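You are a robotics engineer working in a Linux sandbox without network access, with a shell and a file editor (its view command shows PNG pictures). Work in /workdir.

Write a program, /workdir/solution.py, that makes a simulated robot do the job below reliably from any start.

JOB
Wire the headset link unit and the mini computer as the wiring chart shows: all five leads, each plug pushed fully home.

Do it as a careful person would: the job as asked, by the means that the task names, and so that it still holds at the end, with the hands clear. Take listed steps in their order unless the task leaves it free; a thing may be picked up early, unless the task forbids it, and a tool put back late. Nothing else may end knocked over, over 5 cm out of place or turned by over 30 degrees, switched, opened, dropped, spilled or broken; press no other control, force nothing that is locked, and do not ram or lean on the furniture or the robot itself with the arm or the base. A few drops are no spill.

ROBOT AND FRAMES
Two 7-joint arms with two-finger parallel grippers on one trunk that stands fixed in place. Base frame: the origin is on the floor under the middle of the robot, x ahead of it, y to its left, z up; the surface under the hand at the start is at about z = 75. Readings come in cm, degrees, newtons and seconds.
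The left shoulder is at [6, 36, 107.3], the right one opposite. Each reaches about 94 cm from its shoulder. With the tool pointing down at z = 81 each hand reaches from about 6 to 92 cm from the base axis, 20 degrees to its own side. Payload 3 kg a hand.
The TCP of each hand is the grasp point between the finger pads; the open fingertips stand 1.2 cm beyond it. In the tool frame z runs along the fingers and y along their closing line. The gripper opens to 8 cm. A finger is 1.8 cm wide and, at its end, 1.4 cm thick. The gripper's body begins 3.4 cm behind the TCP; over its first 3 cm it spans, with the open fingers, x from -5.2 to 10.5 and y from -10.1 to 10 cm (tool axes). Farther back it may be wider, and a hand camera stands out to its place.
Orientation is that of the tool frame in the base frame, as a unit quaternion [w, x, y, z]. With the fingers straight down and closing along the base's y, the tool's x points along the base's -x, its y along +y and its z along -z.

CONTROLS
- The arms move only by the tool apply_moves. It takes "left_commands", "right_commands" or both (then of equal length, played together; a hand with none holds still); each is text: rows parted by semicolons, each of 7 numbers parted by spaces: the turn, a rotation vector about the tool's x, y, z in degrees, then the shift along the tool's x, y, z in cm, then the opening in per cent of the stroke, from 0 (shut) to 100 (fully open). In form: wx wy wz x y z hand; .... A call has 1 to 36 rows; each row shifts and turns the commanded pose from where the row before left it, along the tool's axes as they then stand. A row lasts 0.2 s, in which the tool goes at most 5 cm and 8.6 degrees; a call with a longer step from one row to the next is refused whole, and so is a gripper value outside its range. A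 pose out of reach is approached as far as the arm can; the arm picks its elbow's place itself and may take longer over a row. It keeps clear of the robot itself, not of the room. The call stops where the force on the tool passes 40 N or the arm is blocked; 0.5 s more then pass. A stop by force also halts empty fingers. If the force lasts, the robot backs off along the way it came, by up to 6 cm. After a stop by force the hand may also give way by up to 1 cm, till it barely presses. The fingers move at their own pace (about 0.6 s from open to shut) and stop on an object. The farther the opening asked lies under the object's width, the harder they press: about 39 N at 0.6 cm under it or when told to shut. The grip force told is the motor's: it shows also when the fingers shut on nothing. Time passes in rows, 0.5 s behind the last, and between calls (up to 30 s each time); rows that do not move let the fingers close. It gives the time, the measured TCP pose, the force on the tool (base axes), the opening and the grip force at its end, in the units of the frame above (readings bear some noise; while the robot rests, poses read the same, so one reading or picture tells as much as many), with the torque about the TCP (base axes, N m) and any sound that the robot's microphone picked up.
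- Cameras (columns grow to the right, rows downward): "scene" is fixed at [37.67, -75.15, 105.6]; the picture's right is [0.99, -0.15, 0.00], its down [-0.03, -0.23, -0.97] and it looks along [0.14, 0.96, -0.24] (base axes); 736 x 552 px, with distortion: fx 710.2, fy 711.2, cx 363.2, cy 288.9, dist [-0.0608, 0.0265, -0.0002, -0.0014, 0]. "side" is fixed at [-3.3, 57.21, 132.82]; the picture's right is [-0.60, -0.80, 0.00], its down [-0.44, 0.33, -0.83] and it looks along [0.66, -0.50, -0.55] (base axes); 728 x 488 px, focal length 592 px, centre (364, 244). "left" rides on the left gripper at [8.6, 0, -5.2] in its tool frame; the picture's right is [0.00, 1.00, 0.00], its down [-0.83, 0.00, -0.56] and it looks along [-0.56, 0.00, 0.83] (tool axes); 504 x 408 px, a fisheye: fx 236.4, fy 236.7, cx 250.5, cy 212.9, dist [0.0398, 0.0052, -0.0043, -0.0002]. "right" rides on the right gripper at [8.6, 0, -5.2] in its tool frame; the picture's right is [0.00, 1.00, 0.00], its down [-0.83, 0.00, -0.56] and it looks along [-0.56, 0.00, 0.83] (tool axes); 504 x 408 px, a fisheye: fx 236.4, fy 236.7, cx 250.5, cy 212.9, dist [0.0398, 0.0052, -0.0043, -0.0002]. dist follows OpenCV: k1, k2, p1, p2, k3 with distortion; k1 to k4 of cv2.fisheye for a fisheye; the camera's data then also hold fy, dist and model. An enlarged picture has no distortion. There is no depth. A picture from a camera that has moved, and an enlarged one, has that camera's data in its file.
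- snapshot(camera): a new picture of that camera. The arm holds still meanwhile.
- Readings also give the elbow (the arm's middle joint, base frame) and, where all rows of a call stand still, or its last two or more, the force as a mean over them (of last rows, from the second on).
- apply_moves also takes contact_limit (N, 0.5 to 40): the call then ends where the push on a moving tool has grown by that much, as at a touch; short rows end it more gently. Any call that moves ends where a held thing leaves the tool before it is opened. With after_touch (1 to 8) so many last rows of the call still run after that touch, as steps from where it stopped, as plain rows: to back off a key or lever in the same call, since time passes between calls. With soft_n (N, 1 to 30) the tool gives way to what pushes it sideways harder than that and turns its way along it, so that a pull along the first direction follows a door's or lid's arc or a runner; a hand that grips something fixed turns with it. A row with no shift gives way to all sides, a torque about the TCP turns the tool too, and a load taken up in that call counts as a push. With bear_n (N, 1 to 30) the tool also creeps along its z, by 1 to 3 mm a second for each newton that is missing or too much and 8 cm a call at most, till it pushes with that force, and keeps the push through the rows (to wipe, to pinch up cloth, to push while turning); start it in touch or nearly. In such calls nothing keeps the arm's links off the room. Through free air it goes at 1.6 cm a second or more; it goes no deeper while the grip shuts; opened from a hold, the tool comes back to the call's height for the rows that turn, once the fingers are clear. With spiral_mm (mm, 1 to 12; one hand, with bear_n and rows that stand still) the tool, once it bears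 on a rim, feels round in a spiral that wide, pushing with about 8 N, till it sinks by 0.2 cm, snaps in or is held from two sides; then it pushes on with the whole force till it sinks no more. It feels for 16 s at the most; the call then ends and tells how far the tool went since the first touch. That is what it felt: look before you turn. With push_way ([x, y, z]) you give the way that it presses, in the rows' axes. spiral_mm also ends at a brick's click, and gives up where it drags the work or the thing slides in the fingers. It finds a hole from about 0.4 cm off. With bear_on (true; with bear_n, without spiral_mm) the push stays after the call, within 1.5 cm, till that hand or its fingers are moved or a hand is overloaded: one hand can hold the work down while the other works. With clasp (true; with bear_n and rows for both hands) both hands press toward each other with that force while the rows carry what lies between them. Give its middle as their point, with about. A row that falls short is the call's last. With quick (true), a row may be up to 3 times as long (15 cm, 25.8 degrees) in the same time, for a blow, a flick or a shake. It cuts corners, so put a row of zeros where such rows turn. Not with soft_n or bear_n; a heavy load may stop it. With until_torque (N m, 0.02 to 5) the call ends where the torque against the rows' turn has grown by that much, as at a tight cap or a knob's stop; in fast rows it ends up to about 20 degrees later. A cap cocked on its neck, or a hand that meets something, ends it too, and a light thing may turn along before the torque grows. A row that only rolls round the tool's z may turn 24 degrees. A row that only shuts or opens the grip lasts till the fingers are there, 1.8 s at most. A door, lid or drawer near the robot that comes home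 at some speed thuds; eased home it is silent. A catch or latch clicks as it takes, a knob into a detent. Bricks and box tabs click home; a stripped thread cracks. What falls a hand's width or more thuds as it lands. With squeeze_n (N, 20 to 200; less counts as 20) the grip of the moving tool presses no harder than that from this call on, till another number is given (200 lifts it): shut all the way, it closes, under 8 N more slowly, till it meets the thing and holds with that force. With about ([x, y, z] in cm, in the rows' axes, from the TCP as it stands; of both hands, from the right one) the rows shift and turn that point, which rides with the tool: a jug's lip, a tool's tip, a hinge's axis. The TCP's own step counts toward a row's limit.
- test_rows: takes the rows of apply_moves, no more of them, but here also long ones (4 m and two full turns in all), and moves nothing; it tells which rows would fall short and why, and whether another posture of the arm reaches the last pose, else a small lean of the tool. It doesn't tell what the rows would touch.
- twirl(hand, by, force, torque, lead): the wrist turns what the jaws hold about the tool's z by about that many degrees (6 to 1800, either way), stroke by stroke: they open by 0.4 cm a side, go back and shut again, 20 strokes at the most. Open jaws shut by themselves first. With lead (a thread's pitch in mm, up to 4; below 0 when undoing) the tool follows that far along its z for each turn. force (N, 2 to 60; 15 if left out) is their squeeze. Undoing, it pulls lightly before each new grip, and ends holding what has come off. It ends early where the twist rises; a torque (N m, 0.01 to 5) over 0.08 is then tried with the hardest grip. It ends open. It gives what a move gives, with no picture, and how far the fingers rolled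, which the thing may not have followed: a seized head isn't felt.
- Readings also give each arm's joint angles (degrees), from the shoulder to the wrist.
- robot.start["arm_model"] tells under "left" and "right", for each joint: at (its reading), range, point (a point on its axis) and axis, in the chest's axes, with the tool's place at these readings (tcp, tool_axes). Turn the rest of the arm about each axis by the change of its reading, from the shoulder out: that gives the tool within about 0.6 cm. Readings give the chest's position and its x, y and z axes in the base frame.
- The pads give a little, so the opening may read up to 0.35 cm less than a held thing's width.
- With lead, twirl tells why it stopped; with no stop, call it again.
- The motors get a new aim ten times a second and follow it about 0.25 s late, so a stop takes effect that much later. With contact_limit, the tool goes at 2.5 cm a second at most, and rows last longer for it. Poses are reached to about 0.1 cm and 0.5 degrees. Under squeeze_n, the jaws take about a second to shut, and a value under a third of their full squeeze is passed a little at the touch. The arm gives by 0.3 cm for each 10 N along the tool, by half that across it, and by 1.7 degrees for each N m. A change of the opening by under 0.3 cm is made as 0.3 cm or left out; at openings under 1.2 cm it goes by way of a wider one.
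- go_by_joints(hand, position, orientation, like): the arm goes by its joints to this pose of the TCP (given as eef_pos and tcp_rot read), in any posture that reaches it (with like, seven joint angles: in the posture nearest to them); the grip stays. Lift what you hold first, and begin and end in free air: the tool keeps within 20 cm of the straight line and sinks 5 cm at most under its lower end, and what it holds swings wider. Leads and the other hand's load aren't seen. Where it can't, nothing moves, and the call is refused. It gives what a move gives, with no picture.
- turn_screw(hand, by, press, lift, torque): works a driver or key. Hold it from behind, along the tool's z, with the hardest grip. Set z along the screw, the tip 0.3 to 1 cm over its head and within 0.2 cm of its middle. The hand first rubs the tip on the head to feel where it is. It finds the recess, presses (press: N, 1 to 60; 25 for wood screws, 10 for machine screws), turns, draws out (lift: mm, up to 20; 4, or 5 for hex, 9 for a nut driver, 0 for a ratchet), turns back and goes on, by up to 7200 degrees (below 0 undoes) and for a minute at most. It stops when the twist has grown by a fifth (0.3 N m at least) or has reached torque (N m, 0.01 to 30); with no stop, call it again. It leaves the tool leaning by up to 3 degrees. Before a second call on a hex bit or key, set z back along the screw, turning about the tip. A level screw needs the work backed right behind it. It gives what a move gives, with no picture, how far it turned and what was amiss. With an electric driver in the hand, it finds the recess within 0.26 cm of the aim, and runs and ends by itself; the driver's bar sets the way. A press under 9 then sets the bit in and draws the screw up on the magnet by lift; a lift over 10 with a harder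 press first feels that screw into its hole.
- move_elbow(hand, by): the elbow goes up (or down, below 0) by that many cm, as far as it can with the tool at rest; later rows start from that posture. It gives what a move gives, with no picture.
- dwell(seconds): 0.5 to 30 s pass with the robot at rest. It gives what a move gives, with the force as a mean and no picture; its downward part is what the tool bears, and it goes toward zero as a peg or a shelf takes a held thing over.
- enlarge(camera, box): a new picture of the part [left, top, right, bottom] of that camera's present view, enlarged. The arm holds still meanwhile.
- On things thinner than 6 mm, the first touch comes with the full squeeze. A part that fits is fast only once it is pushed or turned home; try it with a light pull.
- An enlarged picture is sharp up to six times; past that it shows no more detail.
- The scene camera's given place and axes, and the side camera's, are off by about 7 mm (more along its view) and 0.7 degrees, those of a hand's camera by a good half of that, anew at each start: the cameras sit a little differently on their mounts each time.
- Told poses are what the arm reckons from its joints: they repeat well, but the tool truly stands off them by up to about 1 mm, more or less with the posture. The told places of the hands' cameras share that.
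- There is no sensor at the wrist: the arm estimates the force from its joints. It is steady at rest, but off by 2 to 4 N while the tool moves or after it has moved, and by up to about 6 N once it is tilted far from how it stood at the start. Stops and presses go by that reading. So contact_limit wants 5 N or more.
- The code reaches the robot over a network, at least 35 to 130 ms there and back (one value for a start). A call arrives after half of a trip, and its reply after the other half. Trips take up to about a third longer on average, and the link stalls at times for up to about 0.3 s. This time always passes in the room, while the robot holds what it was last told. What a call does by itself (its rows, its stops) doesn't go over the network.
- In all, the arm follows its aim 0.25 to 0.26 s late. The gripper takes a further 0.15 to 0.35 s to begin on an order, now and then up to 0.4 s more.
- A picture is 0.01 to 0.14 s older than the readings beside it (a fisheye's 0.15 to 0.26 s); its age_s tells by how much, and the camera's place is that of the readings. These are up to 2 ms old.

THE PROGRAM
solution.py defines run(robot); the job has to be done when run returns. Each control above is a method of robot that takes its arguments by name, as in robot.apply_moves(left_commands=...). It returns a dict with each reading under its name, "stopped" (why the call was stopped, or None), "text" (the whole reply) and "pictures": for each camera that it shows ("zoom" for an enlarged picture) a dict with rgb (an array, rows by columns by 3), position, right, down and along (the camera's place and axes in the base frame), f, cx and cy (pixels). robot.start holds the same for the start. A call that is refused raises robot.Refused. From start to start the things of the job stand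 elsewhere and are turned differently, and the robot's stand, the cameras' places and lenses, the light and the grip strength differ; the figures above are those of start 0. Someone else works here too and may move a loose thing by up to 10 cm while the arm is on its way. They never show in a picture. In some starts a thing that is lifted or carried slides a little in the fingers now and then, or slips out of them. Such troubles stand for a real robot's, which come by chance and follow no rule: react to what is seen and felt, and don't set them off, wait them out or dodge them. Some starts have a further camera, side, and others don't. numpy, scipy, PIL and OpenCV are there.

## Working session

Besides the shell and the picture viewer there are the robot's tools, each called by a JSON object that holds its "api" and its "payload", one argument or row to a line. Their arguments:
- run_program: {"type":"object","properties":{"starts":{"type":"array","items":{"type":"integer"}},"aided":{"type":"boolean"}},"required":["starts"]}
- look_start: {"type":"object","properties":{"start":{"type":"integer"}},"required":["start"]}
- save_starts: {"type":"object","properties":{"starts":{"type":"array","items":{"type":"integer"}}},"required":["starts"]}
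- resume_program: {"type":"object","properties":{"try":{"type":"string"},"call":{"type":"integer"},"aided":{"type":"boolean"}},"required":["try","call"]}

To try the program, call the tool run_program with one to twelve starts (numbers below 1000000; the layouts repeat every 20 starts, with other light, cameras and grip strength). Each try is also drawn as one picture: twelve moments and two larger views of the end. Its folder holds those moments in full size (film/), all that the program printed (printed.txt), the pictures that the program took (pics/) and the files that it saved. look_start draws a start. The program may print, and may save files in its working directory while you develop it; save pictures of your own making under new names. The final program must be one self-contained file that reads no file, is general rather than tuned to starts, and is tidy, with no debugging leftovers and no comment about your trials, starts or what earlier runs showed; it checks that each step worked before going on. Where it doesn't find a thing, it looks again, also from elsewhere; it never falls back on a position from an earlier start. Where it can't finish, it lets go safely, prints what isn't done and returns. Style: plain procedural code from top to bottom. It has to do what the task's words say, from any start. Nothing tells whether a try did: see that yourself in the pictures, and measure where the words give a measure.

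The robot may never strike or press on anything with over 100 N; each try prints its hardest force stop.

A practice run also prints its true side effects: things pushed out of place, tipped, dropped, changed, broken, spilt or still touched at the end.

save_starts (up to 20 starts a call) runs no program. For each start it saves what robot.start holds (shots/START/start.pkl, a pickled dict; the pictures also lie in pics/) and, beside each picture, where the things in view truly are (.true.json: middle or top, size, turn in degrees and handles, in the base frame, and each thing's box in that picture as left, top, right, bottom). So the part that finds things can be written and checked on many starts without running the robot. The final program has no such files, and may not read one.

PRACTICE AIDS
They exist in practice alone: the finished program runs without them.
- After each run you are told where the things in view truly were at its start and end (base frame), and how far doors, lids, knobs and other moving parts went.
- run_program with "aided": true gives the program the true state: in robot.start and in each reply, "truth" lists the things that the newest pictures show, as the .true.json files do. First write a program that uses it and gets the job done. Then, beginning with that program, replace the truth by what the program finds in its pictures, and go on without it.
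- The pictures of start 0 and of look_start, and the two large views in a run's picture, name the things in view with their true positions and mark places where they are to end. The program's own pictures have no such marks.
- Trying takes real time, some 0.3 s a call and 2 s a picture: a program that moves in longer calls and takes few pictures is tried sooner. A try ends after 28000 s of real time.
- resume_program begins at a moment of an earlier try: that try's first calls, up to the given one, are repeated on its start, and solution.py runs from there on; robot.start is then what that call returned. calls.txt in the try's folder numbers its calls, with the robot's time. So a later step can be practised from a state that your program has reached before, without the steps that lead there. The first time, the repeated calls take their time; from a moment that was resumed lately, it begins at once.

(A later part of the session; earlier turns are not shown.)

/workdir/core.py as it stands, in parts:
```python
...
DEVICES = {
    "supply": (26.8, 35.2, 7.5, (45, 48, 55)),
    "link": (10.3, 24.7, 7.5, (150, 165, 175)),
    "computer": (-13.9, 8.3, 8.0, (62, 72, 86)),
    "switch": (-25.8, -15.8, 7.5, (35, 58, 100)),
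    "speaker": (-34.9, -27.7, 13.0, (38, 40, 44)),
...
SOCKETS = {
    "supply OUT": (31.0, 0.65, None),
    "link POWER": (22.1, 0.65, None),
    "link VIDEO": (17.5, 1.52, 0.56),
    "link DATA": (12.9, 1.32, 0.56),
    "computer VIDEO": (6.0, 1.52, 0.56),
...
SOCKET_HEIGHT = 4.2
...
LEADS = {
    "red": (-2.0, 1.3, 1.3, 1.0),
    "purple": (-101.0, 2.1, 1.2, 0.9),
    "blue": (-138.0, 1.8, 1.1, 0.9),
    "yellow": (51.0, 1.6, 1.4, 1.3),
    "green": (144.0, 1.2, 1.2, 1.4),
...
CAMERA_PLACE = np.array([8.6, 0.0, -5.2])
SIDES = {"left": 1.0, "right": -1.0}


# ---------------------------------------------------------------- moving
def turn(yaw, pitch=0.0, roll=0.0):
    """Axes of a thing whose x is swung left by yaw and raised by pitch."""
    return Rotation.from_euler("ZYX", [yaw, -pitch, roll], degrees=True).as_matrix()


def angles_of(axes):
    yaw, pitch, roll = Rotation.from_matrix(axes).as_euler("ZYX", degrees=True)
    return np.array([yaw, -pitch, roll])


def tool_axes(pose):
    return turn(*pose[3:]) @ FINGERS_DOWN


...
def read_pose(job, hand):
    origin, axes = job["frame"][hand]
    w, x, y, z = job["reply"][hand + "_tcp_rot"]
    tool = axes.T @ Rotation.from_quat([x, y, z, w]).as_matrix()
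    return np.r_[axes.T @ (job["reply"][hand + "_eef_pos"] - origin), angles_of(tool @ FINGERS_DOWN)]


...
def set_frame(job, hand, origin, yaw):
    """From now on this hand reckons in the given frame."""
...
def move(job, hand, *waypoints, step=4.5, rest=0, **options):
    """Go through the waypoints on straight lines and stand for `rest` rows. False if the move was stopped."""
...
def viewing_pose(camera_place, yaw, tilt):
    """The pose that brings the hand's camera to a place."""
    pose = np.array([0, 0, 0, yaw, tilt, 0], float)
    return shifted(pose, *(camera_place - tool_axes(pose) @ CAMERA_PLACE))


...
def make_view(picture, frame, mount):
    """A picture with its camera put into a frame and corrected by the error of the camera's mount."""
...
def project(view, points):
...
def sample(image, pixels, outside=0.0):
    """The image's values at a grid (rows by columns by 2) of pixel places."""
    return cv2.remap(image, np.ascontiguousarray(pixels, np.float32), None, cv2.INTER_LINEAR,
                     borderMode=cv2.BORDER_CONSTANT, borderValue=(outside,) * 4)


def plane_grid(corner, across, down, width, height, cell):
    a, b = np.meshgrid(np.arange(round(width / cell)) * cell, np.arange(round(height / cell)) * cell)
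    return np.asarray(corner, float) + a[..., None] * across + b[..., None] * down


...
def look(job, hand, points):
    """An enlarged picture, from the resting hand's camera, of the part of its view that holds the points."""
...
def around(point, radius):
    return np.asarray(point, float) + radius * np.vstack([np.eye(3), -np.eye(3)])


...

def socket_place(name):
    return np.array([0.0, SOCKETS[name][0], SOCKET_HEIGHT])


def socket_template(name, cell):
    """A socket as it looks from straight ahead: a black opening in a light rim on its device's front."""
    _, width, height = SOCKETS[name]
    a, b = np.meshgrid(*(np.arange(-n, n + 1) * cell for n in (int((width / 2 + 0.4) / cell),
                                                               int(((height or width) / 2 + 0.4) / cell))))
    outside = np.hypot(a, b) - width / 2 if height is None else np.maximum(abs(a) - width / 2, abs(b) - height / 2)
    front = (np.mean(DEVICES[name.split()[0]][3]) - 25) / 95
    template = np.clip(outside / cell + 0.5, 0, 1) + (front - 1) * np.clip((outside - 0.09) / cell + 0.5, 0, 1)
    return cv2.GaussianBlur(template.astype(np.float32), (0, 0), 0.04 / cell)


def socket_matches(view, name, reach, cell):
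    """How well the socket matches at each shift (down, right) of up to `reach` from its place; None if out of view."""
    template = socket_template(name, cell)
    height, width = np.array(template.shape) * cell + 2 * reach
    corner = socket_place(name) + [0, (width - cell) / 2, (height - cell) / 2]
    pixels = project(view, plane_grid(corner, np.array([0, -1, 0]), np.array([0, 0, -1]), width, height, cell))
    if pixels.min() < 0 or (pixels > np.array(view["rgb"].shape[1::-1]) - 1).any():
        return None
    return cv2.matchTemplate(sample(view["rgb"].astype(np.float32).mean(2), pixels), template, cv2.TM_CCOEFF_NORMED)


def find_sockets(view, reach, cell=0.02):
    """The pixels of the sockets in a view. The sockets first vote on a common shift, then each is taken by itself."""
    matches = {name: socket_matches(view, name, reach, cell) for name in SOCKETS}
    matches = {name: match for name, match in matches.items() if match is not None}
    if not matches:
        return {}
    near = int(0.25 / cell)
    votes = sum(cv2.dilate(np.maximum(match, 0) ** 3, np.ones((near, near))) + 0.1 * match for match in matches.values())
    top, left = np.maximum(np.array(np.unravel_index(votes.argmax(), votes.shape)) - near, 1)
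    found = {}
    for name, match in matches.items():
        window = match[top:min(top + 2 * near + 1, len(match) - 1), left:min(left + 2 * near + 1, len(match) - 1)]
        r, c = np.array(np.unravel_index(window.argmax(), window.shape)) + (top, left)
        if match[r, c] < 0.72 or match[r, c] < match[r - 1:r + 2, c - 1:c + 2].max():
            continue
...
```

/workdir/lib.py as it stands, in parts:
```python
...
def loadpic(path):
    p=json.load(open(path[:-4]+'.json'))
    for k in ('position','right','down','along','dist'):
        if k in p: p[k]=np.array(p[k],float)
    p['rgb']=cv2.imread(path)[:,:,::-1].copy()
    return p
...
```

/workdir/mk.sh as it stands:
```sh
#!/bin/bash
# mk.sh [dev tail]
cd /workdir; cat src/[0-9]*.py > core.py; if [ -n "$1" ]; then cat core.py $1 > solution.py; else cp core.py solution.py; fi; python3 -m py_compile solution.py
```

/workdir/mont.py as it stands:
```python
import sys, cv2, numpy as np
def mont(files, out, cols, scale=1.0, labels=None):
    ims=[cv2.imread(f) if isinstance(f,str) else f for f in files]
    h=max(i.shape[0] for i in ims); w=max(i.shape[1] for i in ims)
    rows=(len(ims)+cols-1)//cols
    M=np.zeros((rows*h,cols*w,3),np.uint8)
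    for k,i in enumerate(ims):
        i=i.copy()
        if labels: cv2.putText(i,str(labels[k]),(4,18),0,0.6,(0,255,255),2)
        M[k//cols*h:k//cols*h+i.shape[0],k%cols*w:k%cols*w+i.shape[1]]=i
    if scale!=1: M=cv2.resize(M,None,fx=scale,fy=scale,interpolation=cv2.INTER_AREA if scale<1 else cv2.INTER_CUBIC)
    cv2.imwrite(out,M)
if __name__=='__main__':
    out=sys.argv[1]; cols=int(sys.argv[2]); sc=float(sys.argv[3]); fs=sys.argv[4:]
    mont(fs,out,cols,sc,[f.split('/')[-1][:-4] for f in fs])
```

```bash
cd /workdir && nproc && free -g && cat > t_v.py <<'E'
import pickle, numpy as np, cv2
from mont import mont
D=pickle.load(open('runs/009_start13/scan.pkl','rb'))
ims=[v['rgb'][:,:,::-1] for h in ('left','right') for v in D[h]]
print([i.shape for i in ims], [v['focal'] for v in D['left']])
mont(ims,'v/a.png',4,0.75)
ims=[v[0]['rgb'][:,:,::-1] for h in ('left','right') for v in D[h+'pads']]
mont(ims,'v/b.png',2,1.0)
E
python3 t_v.py; ls runs/009_start13; cat shots/13/pics/*left*.true.json | head -c 3000
```

```text
2
               total        used        free      shared  buff/cache   available
Mem:               3           0           3           0           0           3
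Swap:              0           0           0
[(504, 504, 3), (504, 504, 3), (504, 504, 3), (504, 504, 3), (504, 504, 3), (504, 504, 3), (504, 504, 3), (504, 504, 3)] [array([288.6, 288.6]), array([356.8, 356.8]), array([290., 290.]), array([356.8, 356.8])]
calls.txt
film
film.png
pics
printed.txt
scan.pkl
solution.py
{"time_s": 0.0, "things": [{"name": "red lead", "centre": [41.5, 39.7, 75.2], "corners": [[34.8, 40.7, 74.9], [47.3, 32.7, 75.6], [50.4, 38.0, 75.6], [36.9, 44.6, 75.0]], "top_z": 75.6, "box": [247, 43, 340, 152]}, {"name": "red plug", "centre": [52.4, 36.9, 75.6], "size": [1.3, 1.3, 5.0], "yaw": -120.0, "tilt": 90, "foot_top_z": [75.0, 76.3], "box": [265, 148, 285, 175]}, {"name": "red plug", "centre": [49.2, 31.5, 75.6], "size": [1.3, 1.3, 5.0], "yaw": -120.0, "tilt": 90, "foot_top_z": [75.0, 76.3], "box": [232, 129, 250, 157]}, {"name": "purple lead", "centre": [44.8, 15.6, 75.2], "corners": [[37.9, 16.5, 75.2], [38.7, 12.4, 75.2], [53.5, 13.5, 75.6], [53.0, 19.5, 75.6]], "top_z": 75.6, "box": [104, 68, 178, 173]}, {"name": "purple plug", "centre": [55.3, 19.7, 75.6], "size": [2.1, 1.2, 4.9], "yaw": -85.0, "tilt": 90, "foot_top_z": [75.0, 76.2], "box": [164, 166, 180, 193]}, {"name": "purple plug", "centre": [55.7, 13.6, 75.6], "size": [2.1, 1.2, 4.9], "yaw": -88.0, "tilt": 90, "foot_top_z": [75.0, 76.2], "box": [132, 169, 149, 196]}, {"name": "blue lead", "centre": [52.0, 15.0, 75.5], "corners": [[45.1, 14.5, 75.7], [58.6, 9.7, 75.5], [61.8, 15.6, 75.5], [46.6, 18.7, 75.8]], "top_z": 75.8, "box": [120, 117, 166, 211]}, {"name": "blue plug", "centre": [64.0, 15.1, 75.5], "size": [1.8, 1.1, 4.9], "yaw": -103.0, "tilt": 90, "foot_top_z": [75.0, 76.1], "box": [153, 211, 162, 231]}, {"name": "blue plug", "centre": [60.8, 9.2, 75.5], "size": [1.8, 1.1, 4.9], "yaw":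 -102.0, "tilt": 90, "foot_top_z": [75.0, 76.1], "box": [121, 196, 132, 218]}, {"name": "yellow lead", "centre": [51.4, 4.3, 75.3], "corners": [[44.3, 5.0, 75.2], [58.0, -1.9, 75.7], [60.4, 3.7, 75.7], [46.3, 8.5, 75.2]], "top_z": 75.7, "box": [74, 119, 115, 207]}, {"name": "yellow plug", "centre": [62.7, 2.8, 75.7], "size": [1.6, 1.4, 5.3], "yaw": -113.0, "tilt": 90, "foot_top_z": [75.0, 76.4], "box": [98, 205, 108, 226]}, {"name": "yellow plug", "centre": [60.2, -2.9, 75.7], "size": [1.6, 1.4, 5.3], "yaw": -113.0, "tilt": 90, "foot_top_z": [75.0, 76.4], "box": [74, 195, 83, 216]}, {"name": "green lead", "centre": [42.8, -15.5, 75.2], "corners": [[36.1, -14.8, 75.1], [37.1, -19.1, 75.1], [51.8, -16.9, 75.6], [50.6, -10.8, 75.6]], "top_z": 75.6, "box": [-12, 83, 52, 179]}, {"name": "green plug", "centre": [53.1, -10.4, 75.6], "size": [1.2, 1.2, 5.4], "yaw": -79.0, "tilt": 90, "foot_top_z": [75.0, 76.2], "box": [35, 164, 50, 189]}, {"name": "green plug", "centre": [54.3, -16.5, 75.6], "size": [1.2, 1.2, 5.4], "yaw": -79.0, "tilt": 90, "foot_top_z": [75.0, 76.2], "box": [20, 171, 35, 194]}, {"name": "sorter panel", "centre": [66.0, -37.6, 81.1], "size": [14.0, 0.4, 11.0], "yaw": 0.0, "tilt": 3, "foot_top_z": [75.6, 86.6], "box": [-18, 203, 18, 275]}]}
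```

View /workdir/v/a.png

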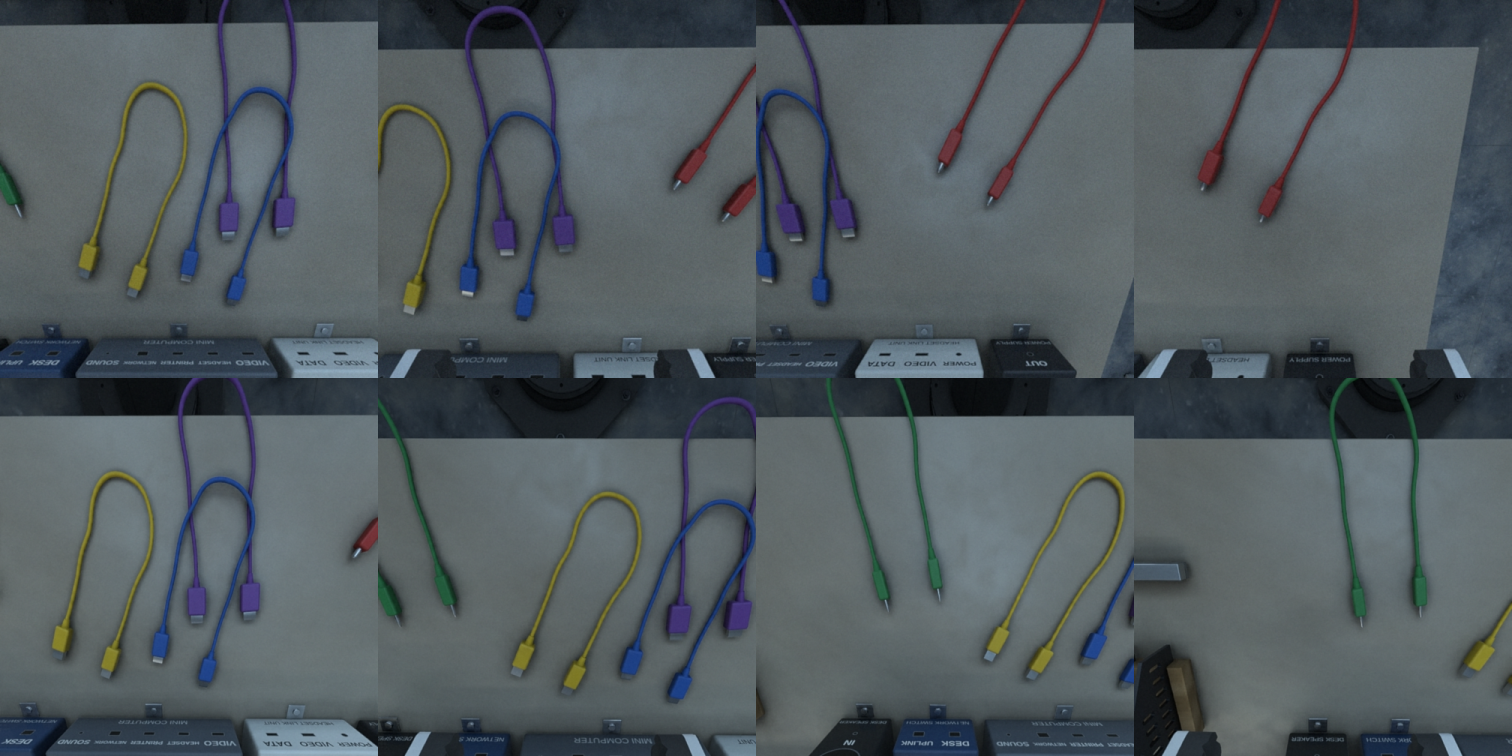

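View /workdir/v/b.png

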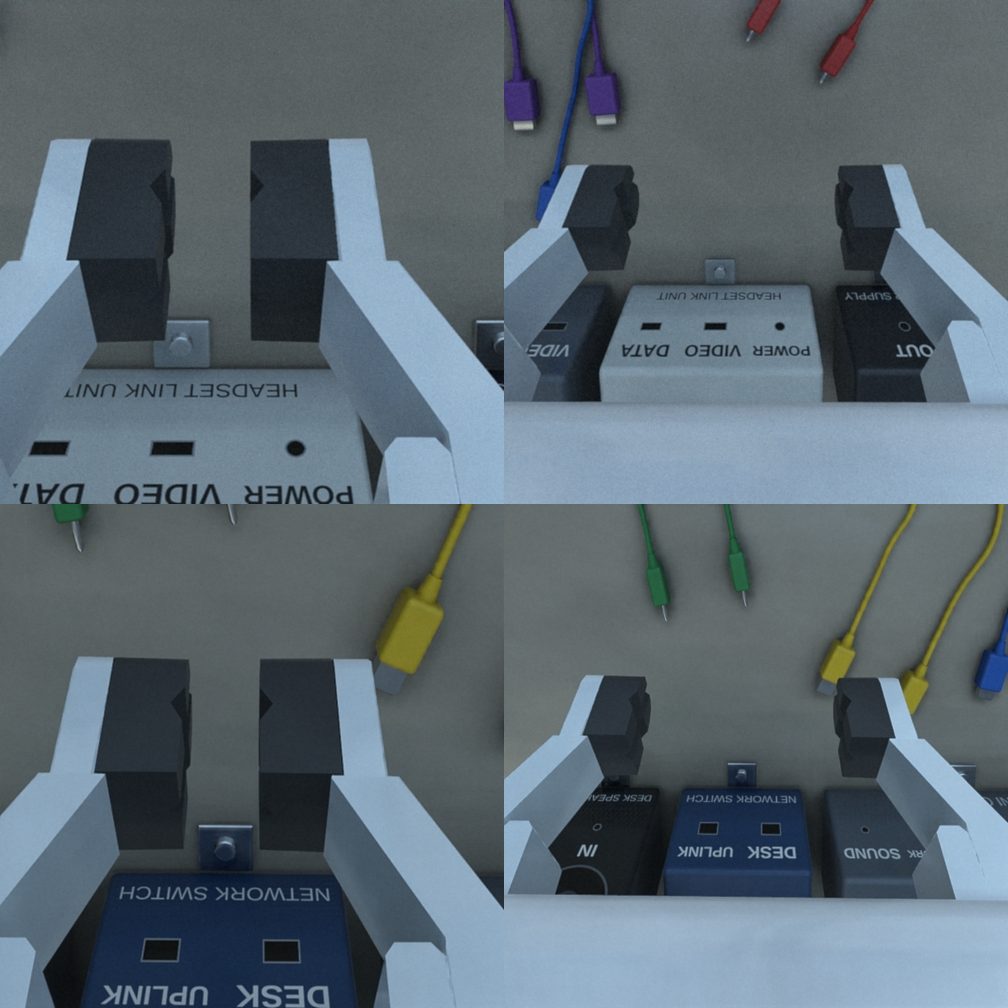

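```bash
cd /workdir && cat > t_pad.py <<'E'
import pickle, numpy as np, cv2
from core import *
from mont import mont
def pad_corner(view,pose,gap,side,cell=0.02,reach=0.5):
    a,b=np.meshgrid(np.arange(-30,36)*cell,np.arange(-40,16)*cell)
    t=np.where((b>0)|(a>0.45),0.45,np.where(a<0,0.0,1.0)).astype(np.float32)
    t=cv2.GaussianBlur(t,(0,0),1.0)
    T=tool_axes(pose); c=pose[:3]+T@[0.9,side*(gap/2+0.95),1.2]
    ac,dn=side*T[:,1],T[:,2]
    g=plane_grid(c-ac*(0.6+reach)-dn*(0.8+reach),ac,dn,66*cell+2*reach,56*cell+2*reach,cell)
    im=sample(view['rgb'].astype(np.float32).mean(2),project(view,g))
    m=cv2.matchTemplate(im,t,cv2.TM_CCOEFF_NORMED)
    r,cc=np.unravel_index(m.argmax(),m.shape)
    down, right = ((p[0] - p[2]) / (2 * (p[0] - 2 * p[1] + p[2]) - 1e-9) for p in (m[r - 1:r + 2, cc], m[r, cc - 1:cc + 2]))
    return (cc+right)*cell-reach,(r+down)*cell-reach,m.max(),im
ims=[]
for s in (0,6,8,13,15,19):
    D=pickle.load(open(f'runs/009_start{s}/scan.pkl','rb'))
    for h in ('left','right'):
        out=[]
        for view,pose,gap in D[h+'pads']:
            L=pad_corner(view,pose,gap,1); R=pad_corner(view,pose,gap,-1)
            out+=[gap,(L[0]-R[0])/2,(L[0]+R[0])/2,(L[1]+R[1])/2,min(L[2],R[2])]
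            if h=='left': ims+=[L[3].astype(np.uint8)[...,None].repeat(3,2),R[3].astype(np.uint8)[...,None].repeat(3,2)]
        print(s,h[0],np.round(out,3),D['mount'][h].round(2))
mont(ims,'v/a.png',8,1.3)
E
./mk.sh dev1.py; python3 t_pad.py
```

```text
0 l [ 1.01e+00 -4.00e-03  4.00e-03 -2.04e-01  9.48e-01  5.02e+00 -1.10e-02
 -7.00e-03 -1.96e-01  9.71e-01] [ 0.15 -0.07  0.02  0.15 -0.11  0.18]
0 r [ 0.92   0.028  0.008 -0.356  0.988  5.04   0.013 -0.013 -0.355  0.989] [ 0.22  0.38 -0.48 -0.14  0.02 -0.12]
6 l [ 9.60e-01  8.80e-02  2.00e-03 -2.49e-01  9.60e-01  4.96e+00  8.50e-02
 -8.00e-03 -2.42e-01  9.87e-01] [ 0.1  -0.11  0.28  0.11  0.23 -0.17]
6 r [ 0.96   0.17   0.006 -0.3    0.921  4.96   0.163  0.006 -0.295  0.975] [ 0.06 -0.52 -0.65  0.08  0.25  0.15]
8 l [ 0.95   0.07  -0.007 -0.215  0.929  4.95   0.063 -0.026 -0.213  0.968] [-0.05 -0.24  0.62  0.16  0.15 -0.14]
8 r [ 0.95  -0.033  0.005 -0.301  0.952  4.96  -0.026 -0.012 -0.297  0.963] [ 0.35  0.09 -0.53 -0.39  0.23 -0.11]
13 l [ 1.01e+00  4.20e-02  1.00e-02 -2.08e-01  9.84e-01  5.01e+00  4.10e-02
  2.00e-03 -2.22e-01  9.43e-01] [ 0.59 -0.3  -0.39 -0.09 -0.19  0.15]
13 r [ 0.95   0.125  0.009 -0.181  0.966  4.95   0.118  0.009 -0.178  0.958] [ 0.51 -0.65 -1.01  0.08 -0.39 -0.39]
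15 l [ 9.70e-01 -2.60e-02 -4.00e-03 -2.98e-01  9.41e-01  4.97e+00 -2.60e-02
 -1.70e-02 -2.92e-01  9.45e-01] [ 0.07 -0.11 -1.06 -0.28  0.21 -0.2 ]
15 r [ 1.04e+00 -8.20e-02  4.00e-03 -3.18e-01  9.82e-01  5.04e+00 -8.10e-02
 -2.00e-03 -3.19e-01  9.70e-01] [ 0.21 -0.06 -0.8  -0.1   0.05 -0.38]
19 l [ 1.01  -0.352  0.018 -0.122  0.981  5.    -0.344  0.03  -0.12   0.96 ] [-0.25 -0.05  0.31 -0.38  0.69  0.24]
19 r [ 0.94  -0.023  0.033 -0.233  0.937  4.97  -0.018  0.034 -0.228  0.952] [ 0.    0.12  0.07  0.3  -0.37  0.05]
```

View /workdir/v/a.png

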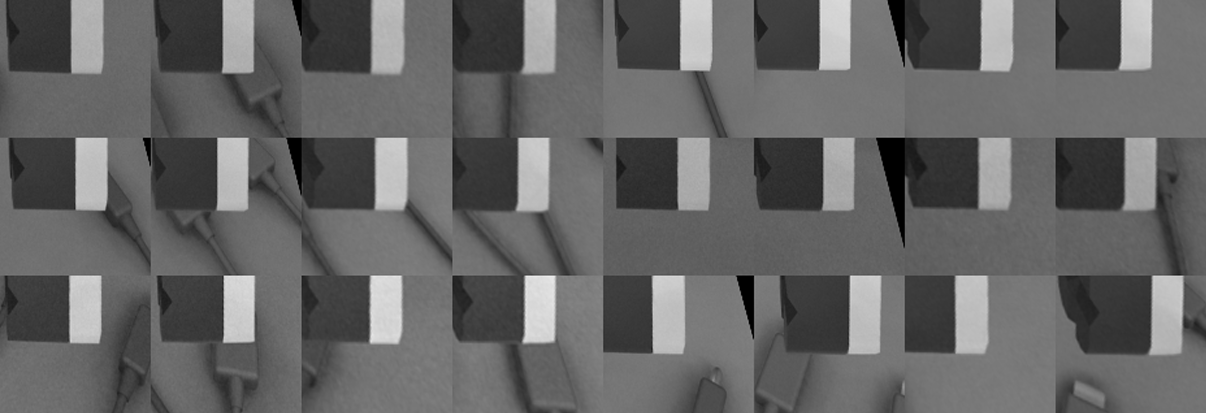

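```bash
cd /workdir && python3 - <<'E'
s=open('src/30_row.py').read()
head=s[:s.index('def socket_place')]
new='''def socket_place(name):
    return np.array([0.0, SOCKETS[name][0], SOCKET_HEIGHT])


def template_grid(half_width, half_height):
    return np.meshgrid(*(np.arange(-int(half / CELL), int(half / CELL) + 1) * CELL for half in (half_width, half_height)))


def match_template(view, template, middle, across, down, reach):
    """How well a flat template matches at each shift of up to `reach` from `middle`; None if that is out of view."""
    height, width = np.array(template.shape) * CELL + 2 * reach
    corner = middle - across * (width - CELL) / 2 - down * (height - CELL) / 2
    pixels = project(view, plane_grid(corner, across, down, width, height, CELL))
    if pixels.min() < 0 or (pixels > np.array(view["rgb"].shape[1::-1]) - 1).any():
        return None
    template = cv2.GaussianBlur(template.astype(np.float32), (0, 0), 0.04 / CELL)
    return cv2.matchTemplate(sample(view["rgb"].astype(np.float32).mean(2), pixels), template, cv2.TM_CCOEFF_NORMED)


def best_shift(match, least):
    """The shift (across, down) of a match's peak; None if the peak is weak or on the border."""
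    r, c = np.unravel_index(match.argmax(), match.shape)
    if match[r, c] < least or min(r, c) == 0 or max(r, c) == len(match) - 1:
        return None
    fine = [(p[0] - p[2]) / (2 * (p[0] - 2 * p[1] + p[2]) - 1e-9) for p in (match[r, c - 1:c + 2], match[r - 1:r + 2, c])]
    return (np.array([c, r]) + fine - (len(match) - 1) / 2) * CELL


def match_socket(view, name, middle, reach):
    """Match a socket as it looks from straight ahead: a black opening in a light rim on its device's front."""
    _, width, height = SOCKETS[name]
    a, b = template_grid(width / 2 + 0.3, (height or width) / 2 + 0.3)
    outside = np.hypot(a, b) - width / 2 if height is None else np.maximum(abs(a) - width / 2, abs(b) - height / 2)
    front = (np.mean(DEVICES[name.split()[0]][3]) - 25) / 95
    template = np.clip(outside / CELL + 0.5, 0, 1) + (front - 1) * np.clip((outside - 0.09) / CELL + 0.5, 0, 1)
    return match_template(view, template, middle, LEFT, UP, reach)


def find_socket(view, name, middle, reach):
    """Where on the devices' front a socket is seen, or None."""
    match = match_socket(view, name, middle, reach)
    shift = None if match is None else best_shift(match, 0.72)
    return None if shift is None else middle + [0, *shift]


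def sight_sockets(view, reach):
    """Sightings (picture, frame, true place, pixel) of the sockets. They first vote on a common shift."""
    matches = [match_socket(view, name, socket_place(name), reach) for name in SOCKETS]
    near = np.ones((int(0.25 / CELL),) * 2)
    votes = [cv2.dilate(np.maximum(match, 0) ** 3, near) + 0.1 * match for match in matches if match is not None]
    shift = best_shift(sum(votes), 0.5) if votes else None
    if shift is None:
        return []
    seen = {name: find_socket(view, name, socket_place(name) + [0, *shift], 0.26) for name in SOCKETS}
    return [(view["picture"], None, socket_place(name), project(view, seen[name])) for name in SOCKETS if seen[name] is not None]


def sight_pads(job, hand):
    """Sightings of the two fingertips, at the corner where the black pad meets the white finger."""
    pose = read_pose(job, hand)
    tool = tool_axes(pose)
    view = look(job, hand, around(pose[:3], job["opening"][hand] / 2 + 2.4))
    a, b = template_grid(0.6, 0.5)
    template = np.where((a > 0.45) | (b > 0), 0.45, a > 0)
    sightings = []
    for outward in (tool[:, 1], -tool[:, 1]):
        corner = pose[:3] + tool @ [0.9, 0, 0.95] + outward * (job["reply"][hand + "_grip_width"] / 2 + 0.96)
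        match = match_template(view, template, corner, outward, tool[:, 2], 0.7)
        shift = None if match is None else best_shift(match, 0.8)
        if shift is not None:
            pixel = project(view, corner + shift[0] * outward + shift[1] * tool[:, 2])
            sightings.append((view["picture"], job["frame"][hand], corner, pixel))
    return sightings


def fit_row(job, hand, sightings):
    """Fit the row's frame and the camera's mount to the sightings. Gives the typical miss in cm."""
    def misses(values):
        out = []
        for picture, frame, place, pixel in sightings:
            view = make_view(picture, frame or (values[:3], turn(values[3])), values[4:])
            out += list((project(view, place) - pixel) / view["focal"] * np.linalg.norm(place - view["place"]) / 0.015)
        return np.r_[out, values[4:7] / [0.25, 0.25, 0.6], values[7:] / 0.3, values[3] / 2.0]

    origin, axes = job["frame"][hand]
    fit = least_squares(misses, np.r_[origin, angles_of(axes)[0], job["mount"][hand]], loss="soft_l1")
    set_frame(job, hand, fit.x[:3], fit.x[3])
    job["mount"][hand] = fit.x[4:]
    return np.median(np.abs(fit.fun[:-7])) * 0.015


def calibrate(job, hand):
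    """Look at this hand's half of the sockets from several sides and at its fingers. That fixes row and camera."""
    side = SIDES[hand]
    stations = [(25, 0, 22), (14, 25, 22), (17, 0, 48), (19, -25, 22), (6, 0, 22), (12, 0, 0),
                (20, 10, 35), (10, -10, 35), (26, 0, 40)]
    sockets, pads, good_views = [], [], 0
    job["opening"][hand] = 5.0
    for y, yaw, tilt in stations:
        target = np.array([0, side * y, SOCKET_HEIGHT])
        move(job, hand, viewing_pose(target - 21 * turn(side * yaw, tilt - 66)[:, 0], side * yaw, tilt), rest=3)
        found = sight_sockets(look(job, hand, around(target, 11)), 0.5 if len(sockets) > 5 else 1.5)
        sockets += found
        good_views += len(found) >= 2
        if good_views >= 5 and len(pads) < 2:
            move(job, hand, [-20, side * y, 20, 0, -20, 0], rest=3)
            pads = sight_pads(job, hand)
        if sockets and fit_row(job, hand, sockets + pads) < 0.03 and len(pads) == 2:
            return True
    return False
'''
open('src/30_row.py','w').write(head+new)
s=open('src/00_head.py').read()
s=s.replace('SIDES = {"left": 1.0, "right": -1.0}','SIDES = {"left": 1.0, "right": -1.0}\nAHEAD, LEFT, UP = np.eye(3)\nCELL = 0.02')
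open('src/00_head.py','w').write(s)
E
./mk.sh dev1.py; cat > t_cal.py <<'E'
import pickle, numpy as np, json, core
from core import *
np.set_printoptions(suppress=True,linewidth=200)
for s in (0,6,8,13,15,19):
    D=pickle.load(open(f'runs/009_start{s}/scan.pkl','rb'))
    for h in ('left','right'):
        job={'frame':dict(D['frame']),'mount':dict(D['mount']),'aim':{h:np.zeros(6)},'opening':{h:5},'reply':{}}
        S=[]
        for v in D[h+'cal'][0][:5]:
            S+=sight_sockets(make_view(v['picture'],job['frame'][h],job['mount'][h]),0.5)
        view,pose,gap=D[h+'pads'][1]
        core.read_pose=lambda j,hh:pose; core.look=lambda j,hh,p:view; job['reply'][h+'_grip_width']=gap
        P=sight_pads(job,h)
        o0=job['frame'][h][0]
        m=fit_row(job,h,S+P)
        o=job['frame'][h][0]
        r=lambda o:np.round([(o[0]-1.5+2.5)%5-2.5,(o[1]-0.5+2.5)%5-2.5,o[2]-75],2)
        print(s,h[0],len(S),len(P),round(m,4),r(o0),r(o),round(angles_of(job['frame'][h][1])[0],2),job['mount'][h].round(2))
        D['frame'][h]=job['frame'][h]; D['mount'][h]=job['mount'][h]
    pickle.dump({'frame':D['frame'],'mount':D['mount']},open(f'runs/009_start{s}/cal.pkl','wb'))
E
python3 t_cal.py; ls runs/006_start0/pics | head -80 | tr '\n' ' '
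```

```text
0 l 20 2 0.0056 [-0.05  0.02 -0.09] [ 0.03 -0.01 -0.02] 0.26 [ 0.1  -0.05 -0.03  0.04 -0.01 -0.02]
0 r 22 2 0.0051 [-0.01  0.03  0.05] [-0.05  0.03  0.  ] 0.01 [ 0.18  0.27 -0.48 -0.32  0.13 -0.15]
6 l 19 1 0.0077 [-0.01  0.13 -0.04] [0.04 0.09 0.02] 0.26 [ 0.01 -0.14  0.24 -0.05  0.41 -0.29]
6 r 22 2 0.014 [-0.06  0.13  0.02] [-0.09  0.08 -0.02] 0.04 [-0.12 -0.52 -0.62  0.22  0.54  0.21]
8 l 19 0 0.0043 [-0.08  0.03 -0.08] [-0.04  0.01 -0.05] 0.1 [-0.04 -0.22  0.6   0.13  0.11 -0.26]
8 r 22 2 0.0054 [-0.01 -0.01  0.02] [-0.05  0.    0.  ] 0.15 [ 0.34  0.03 -0.52 -0.53  0.26 -0.2 ]
13 l 20 1 0.0053 [-0.1  -0.03 -0.09] [-0.11 -0.03 -0.09] -0.21 [ 0.6  -0.27 -0.38 -0.05 -0.25  0.2 ]
13 r 23 2 0.0087 [-0.08  0.15 -0.01] [-0.08  0.1   0.01] 0.01 [ 0.42 -0.56 -1.01  0.26 -0.28 -0.36]
15 l 22 2 0.0097 [0.03 0.   0.02] [-0.    0.01 -0.01] -0.03 [ 0.1  -0.16 -1.05 -0.32  0.14 -0.15]
15 r 22 2 0.0045 [-0.05 -0.05  0.05] [-0.04  0.    0.04] 0.01 [ 0.32 -0.17 -0.81 -0.38 -0.11 -0.35]
19 l 20 1 0.0112 [ 0.1  -0.22 -0.03] [ 0.09 -0.16 -0.06] 0.47 [-0.03  0.15  0.29  0.23  0.3   0.14]
19 r 21 2 0.0053 [-0.04 -0.03  0.1 ] [-0.05 -0.02  0.1 ] -0.07 [ 0.02  0.15  0.07  0.38 -0.38  0.02]
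000_left.json 000_left.png 000_right.json 000_right.png 000_scene.json 000_scene.png 000_side.json 000_side.png 002_scene.json 002_scene.png 003_side.json 003_side.png 004_left.json 004_left.png 010_left.json 010_left.png 013_zoom.json 013_zoom.png 014_scene.json 014_scene.png 015_side.json 015_side.png 016_left.json 016_left.png 027_scene.json 027_scene.png 028_side.json 028_side.png 029_left.json 029_left.png 035_scene.json 035_scene.png 036_side.json 036_side.png 037_left.json 037_left.png 043_left.json 043_left.png 047_zoom.json 047_zoom.png 048_scene.json 048_scene.png 049_side.json 049_side.png 050_left.json 050_left.png 062_scene.json 062_scene.png 063_side.json 063_side.png 064_left.json 064_left.png 069_scene.json 069_scene.png 070_side.json 070_side.png 071_left.json 071_left.png 077_left.json 077_left.png 080_zoom.json 080_zoom.png 081_scene.json 081_scene.png 082_side.json 082_side.png 083_left.json 083_left.png 094_scene.json 094_scene.png 095_side.json 095_side.png 096_left.json 096_left.png 101_scene.json 101_scene.png 102_side.json 102_side.png 103_left.json 103_left.png 
```

```bash
cd /workdir && cat > src/40_leads.py <<'E'


# ---------------------------------------------------------------- seeing the leads

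def table_colour(views):
    """The table's colour in this camera: the grey against which the leads' hues are told."""
    points = plane_grid([-28, -36, 0], AHEAD, LEFT, 24, 72, 1.0)
    seen = np.concatenate([sample(view["rgb"], project(view, points)).reshape(-1, 3) for view in views])
    return np.median(seen[seen.sum(1) > 0], axis=0)


def mark_leads(view, grey):
    """Add to a view the number of the lead that each pixel shows, from 1 on, or 0."""
    red, green, blue = np.moveaxis(cv2.GaussianBlur(view["rgb"].astype(np.float32), (0, 0), 0.8) / grey, 2, 0)
    chroma = (red - (green + blue) / 2 + 0.866j * (green - blue)) / (red + green + blue + 0.15)
    turned = chroma[..., None] * np.exp(-1j * np.radians([lead[0] for lead in LEADS.values()]))
    likeness = turned.real - abs(turned.imag)
    view["marks"] = np.where(likeness.max(2) > 0.08, likeness.argmax(2) + 1, 0).astype(np.uint8)
    return view
E
./mk.sh dev1.py; cat > data.py <<'E'
import pickle, os, json, numpy as np
from core import *
np.set_printoptions(suppress=True,linewidth=200,precision=2)
RUNS={3:'008',7:'008',0:'009',6:'009',8:'009',13:'009',15:'009',19:'009'}
def load(s):
    d=f'runs/{RUNS[s]}_start{s}/'
    D=pickle.load(open(d+'scan.pkl','rb'))
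    if os.path.exists(d+'cal.pkl'): D.update(pickle.load(open(d+'cal.pkl','rb')))
    for h in SIDES:
        D[h]=[make_view(v['picture'],D['frame'][h],D['mount'][h]) for v in D[h]]
        g=table_colour(D[h]); D[h+'grey']=g
        for v in D[h]: mark_leads(v,g)
    return D
PAL=np.array([[0,0,0],[0,0,255],[255,0,160],[255,160,0],[0,255,255],[0,255,0]],np.uint8)
def truth(s):
    T={}
    import glob
    for f in glob.glob(f'shots/{s}/pics/*.true.json'):
        for t in json.load(open(f))['things']:
            if t['name'].endswith('plug'): T[(t['name'],tuple(t['centre']))]=t
    return list(T.values())
E
cat > t_v.py <<'E'
from data import *
from mont import mont
import lib
ims=[]
for s in (3,7,8,15):
    D=load(s)
    for h,k in (('left',1),('right',1)):
        v=D[h][k]; ims+=[v['rgb'][:,:,::-1],PAL[v['marks']]]
mont(ims,'v/a.png',4,0.7)
ims=[]
g=np.median(lib.loadpic('runs/006_start0/pics/000_left.png')['rgb'][60:200,150:350].reshape(-1,3),0)
for n in ('013','047','080','112'):
    p=lib.loadpic(f'runs/006_start0/pics/{n}_zoom.png'); mark_leads(p,g); ims+=[p['rgb'][:,:,::-1],PAL[p['marks']]]
mont(ims,'v/b.png',4,0.7)
E
python3 t_v.py
```

```text
(no output)
```

View /workdir/v/a.png

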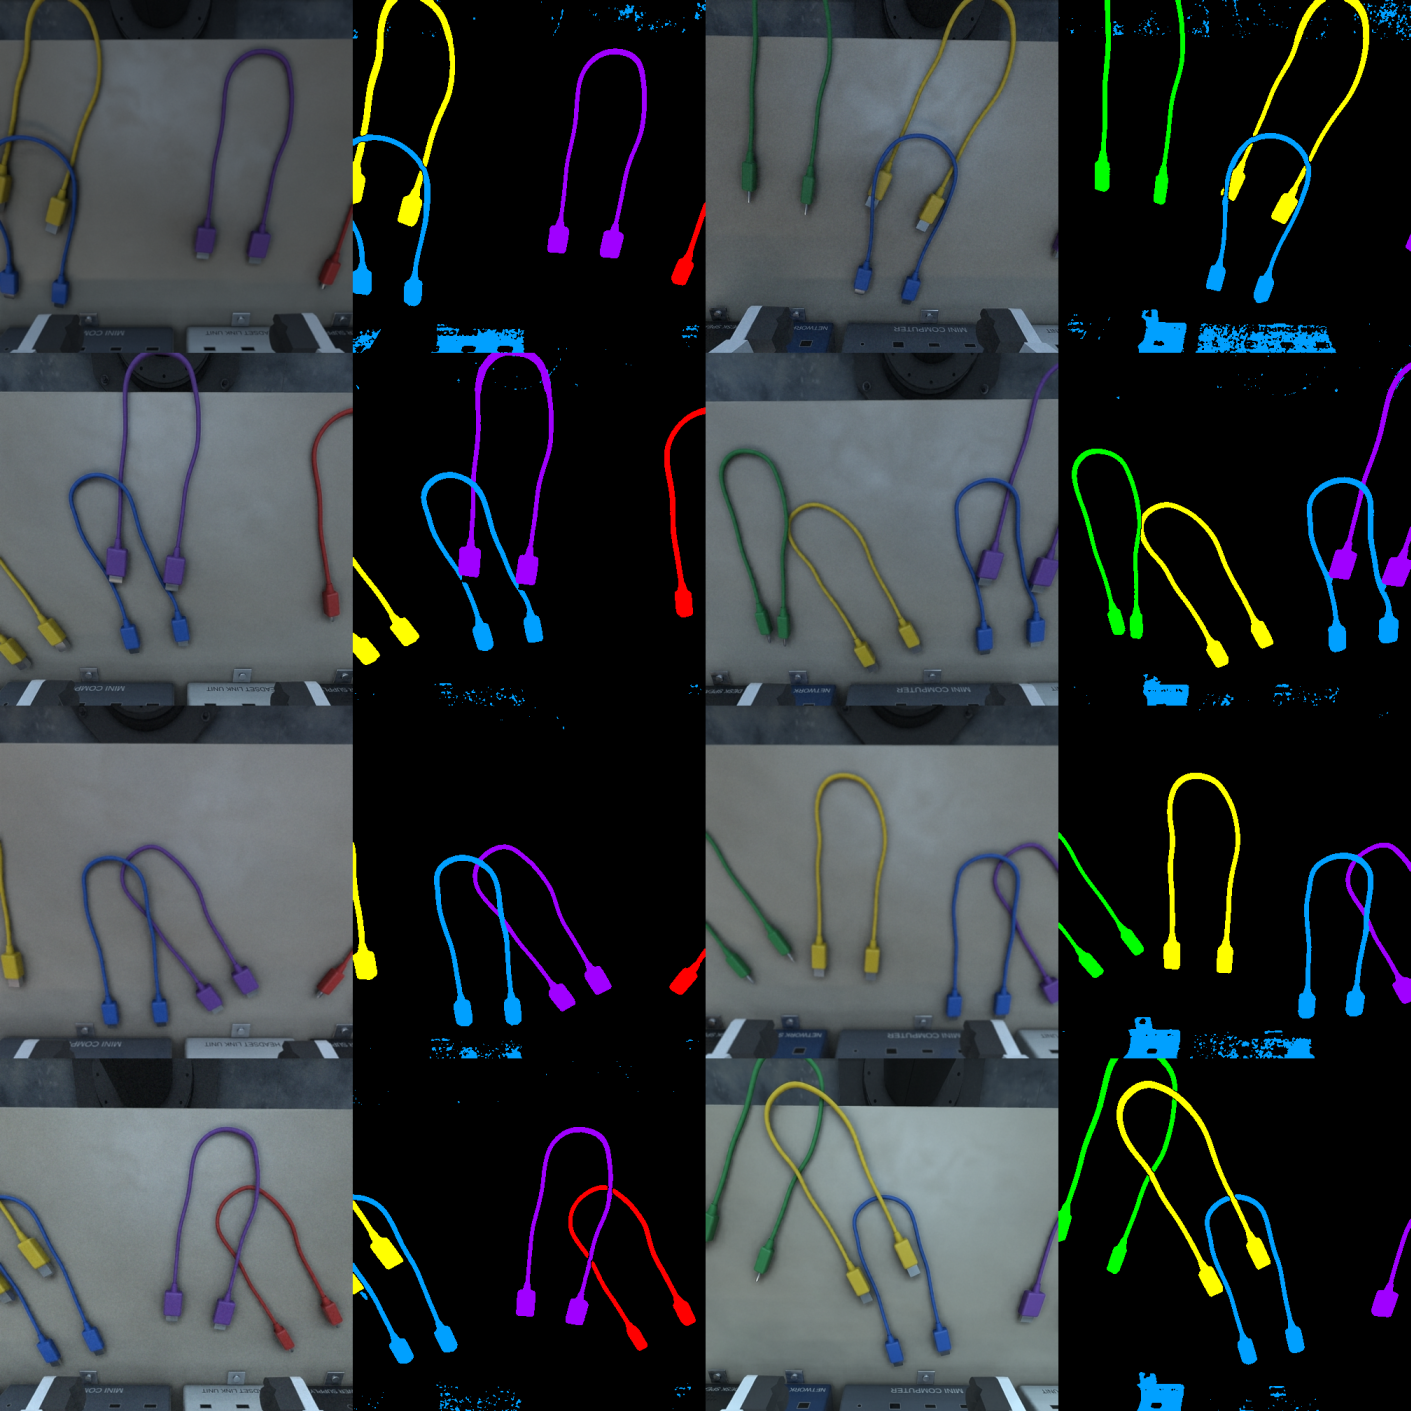

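View /workdir/v/b.png

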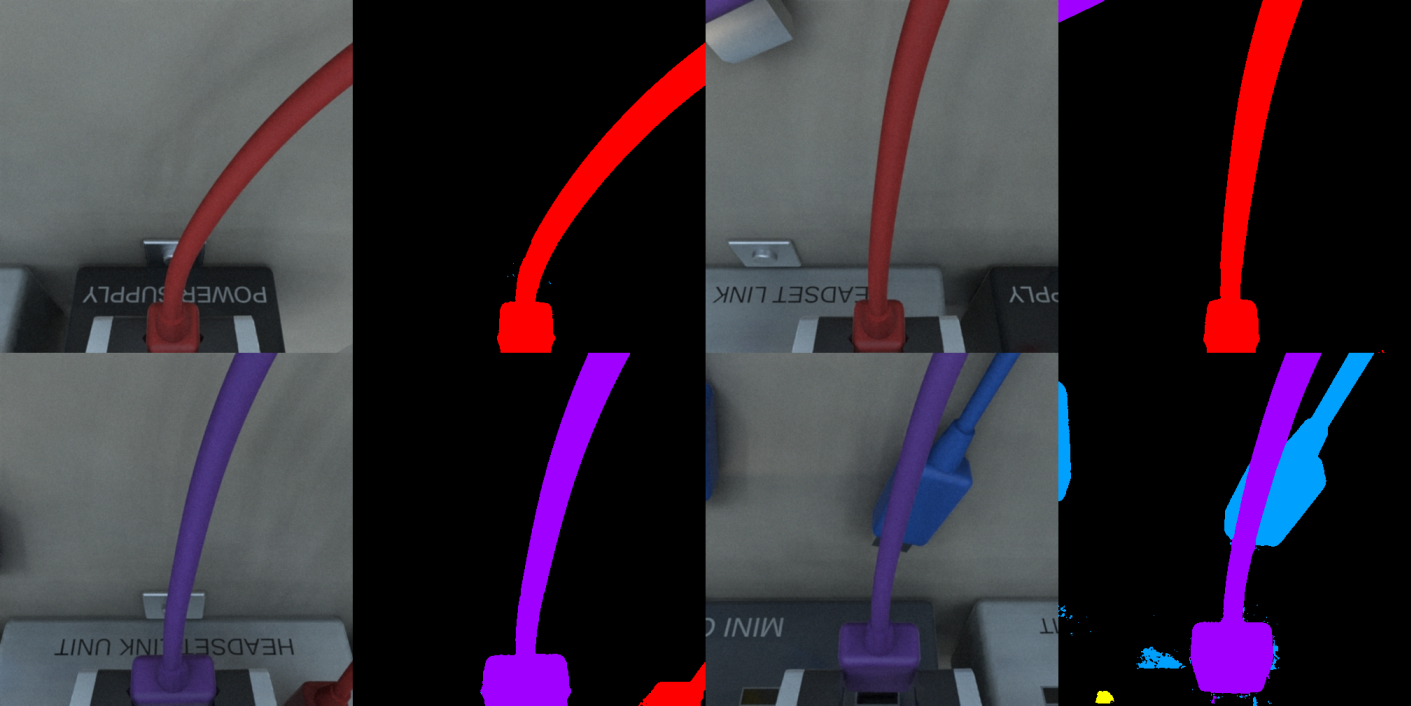

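```bash
cd /workdir && cat > t_v.py <<'E'
from data import *
import lib
def chroma(view,grey):
    red, green, blue = np.moveaxis(cv2.GaussianBlur(view["rgb"].astype(np.float32), (0, 0), 0.8) / grey, 2, 0)
    return (red - (green + blue) / 2 + 0.866j * (green - blue)) / (red + green + blue + 0.15)
for s in RUNS:
    D=load(s)
    for h in SIDES:
        out=[]
        for k,name in enumerate(LEADS):
            c=[]
            for v in D[h]:
                m=(v['marks']==k+1).astype(np.uint8); m[430:]=0;m[:100]=0
                c+=list(chroma(v,D[h+'grey'])[cv2.erode(m,np.ones((9,9)))>0])
            c=np.array(c)
            out.append('%s %.2f/%.2f %4.0f'%(name[0],np.percentile(abs(c),5),np.median(abs(c)),np.degrees(np.angle(c.mean()))) if len(c)>30 else ' '*16)
        print(s,h[0],D[h+'grey'],' | '.join(out))
g=np.median(lib.loadpic('runs/006_start0/pics/000_left.png')['rgb'][60:200,150:350].reshape(-1,3),0)
for n in ('013','047','080','112'):
    p=lib.loadpic(f'runs/006_start0/pics/{n}_zoom.png'); mark_leads(p,g); m=cv2.erode(((p['marks']==1)|(p['marks']==2)).astype(np.uint8),np.ones((9,9))); m[:400]=0
    c=chroma(p,g)[m>0]; print(np.percentile(abs(c),[2,10,50,90]))
E
python3 t_v.py
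```

```text
3 l [82. 85. 87.] r 0.30/0.34   -1 | p 0.19/0.21 -101 | b 0.29/0.32 -138 | y 0.21/0.27   51 | g 0.19/0.21  143
3 r [ 98. 106. 110.]                  | p 0.18/0.20 -101 | b 0.29/0.33 -138 | y 0.21/0.23   49 | g 0.15/0.19  145
7 l [100. 107. 110.] r 0.28/0.33   -2 | p 0.19/0.21 -102 | b 0.31/0.34 -138 | y 0.25/0.28   51 | g 0.20/0.23  142
7 r [ 99. 108. 112.]                  | p 0.19/0.20 -102 | b 0.30/0.33 -138 | y 0.25/0.28   51 | g 0.20/0.22  143
0 l [109. 115. 116.] r 0.22/0.28   -2 | p 0.19/0.21 -101 | b 0.31/0.33 -138 | y 0.23/0.26   51 | g 0.19/0.21  142
0 r [101. 110. 115.]                  | p 0.20/0.21 -101 | b 0.31/0.34 -139 | y 0.21/0.25   51 | g 0.17/0.21  143
6 l [105. 112. 116.] r 0.30/0.35   -1 | p 0.17/0.20 -102 | b 0.32/0.35 -139 | y 0.24/0.26   51 | g 0.21/0.23  142
6 r [117. 121. 123.] r 0.30/0.33   -1 | p 0.18/0.19 -102 | b 0.31/0.34 -138 | y 0.21/0.26   51 | g 0.20/0.23  142
8 l [116. 119. 122.] r 0.29/0.33   -1 | p 0.21/0.22 -101 | b 0.32/0.35 -138 | y 0.26/0.29   52 | g 0.18/0.20  143
8 r [108. 115. 115.]                  | p 0.21/0.23 -102 | b 0.33/0.36 -138 | y 0.25/0.29   51 | g 0.19/0.21  143
13 l [ 92. 100. 103.] r 0.24/0.29   -3 | p 0.19/0.21 -102 | b 0.32/0.34 -138 | y 0.26/0.28   51 | g 0.18/0.22  143
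13 r [ 96. 105. 107.] r 0.25/0.29   -3 | p 0.20/0.21 -102 | b 0.31/0.34 -138 | y 0.25/0.29   51 | g 0.18/0.21  144
15 l [113. 121. 122.] r 0.28/0.33   -1 | p 0.19/0.21 -100 | b 0.31/0.34 -138 | y 0.22/0.26   51 | g 0.20/0.22  141
15 r [113. 124. 123.] r 0.28/0.33   -1 | p 0.19/0.21 -101 | b 0.31/0.34 -138 | y 0.22/0.25   51 | g 0.17/0.19  144
19 l [116. 120. 115.] r 0.26/0.29   -2 | p 0.19/0.20 -101 | b 0.29/0.34 -138 | y 0.20/0.23   51 | g 0.18/0.21  142
19 r [117. 121. 117.]                  | p 0.19/0.21 -101 | b 0.30/0.34 -138 | y 0.21/0.24   51 | g 0.19/0.21  143
[0.24 0.28 0.34 0.36]
[0.22 0.26 0.34 0.37]
[0.14 0.19 0.22 0.35]
[0.16 0.17 0.22 0.24]
```

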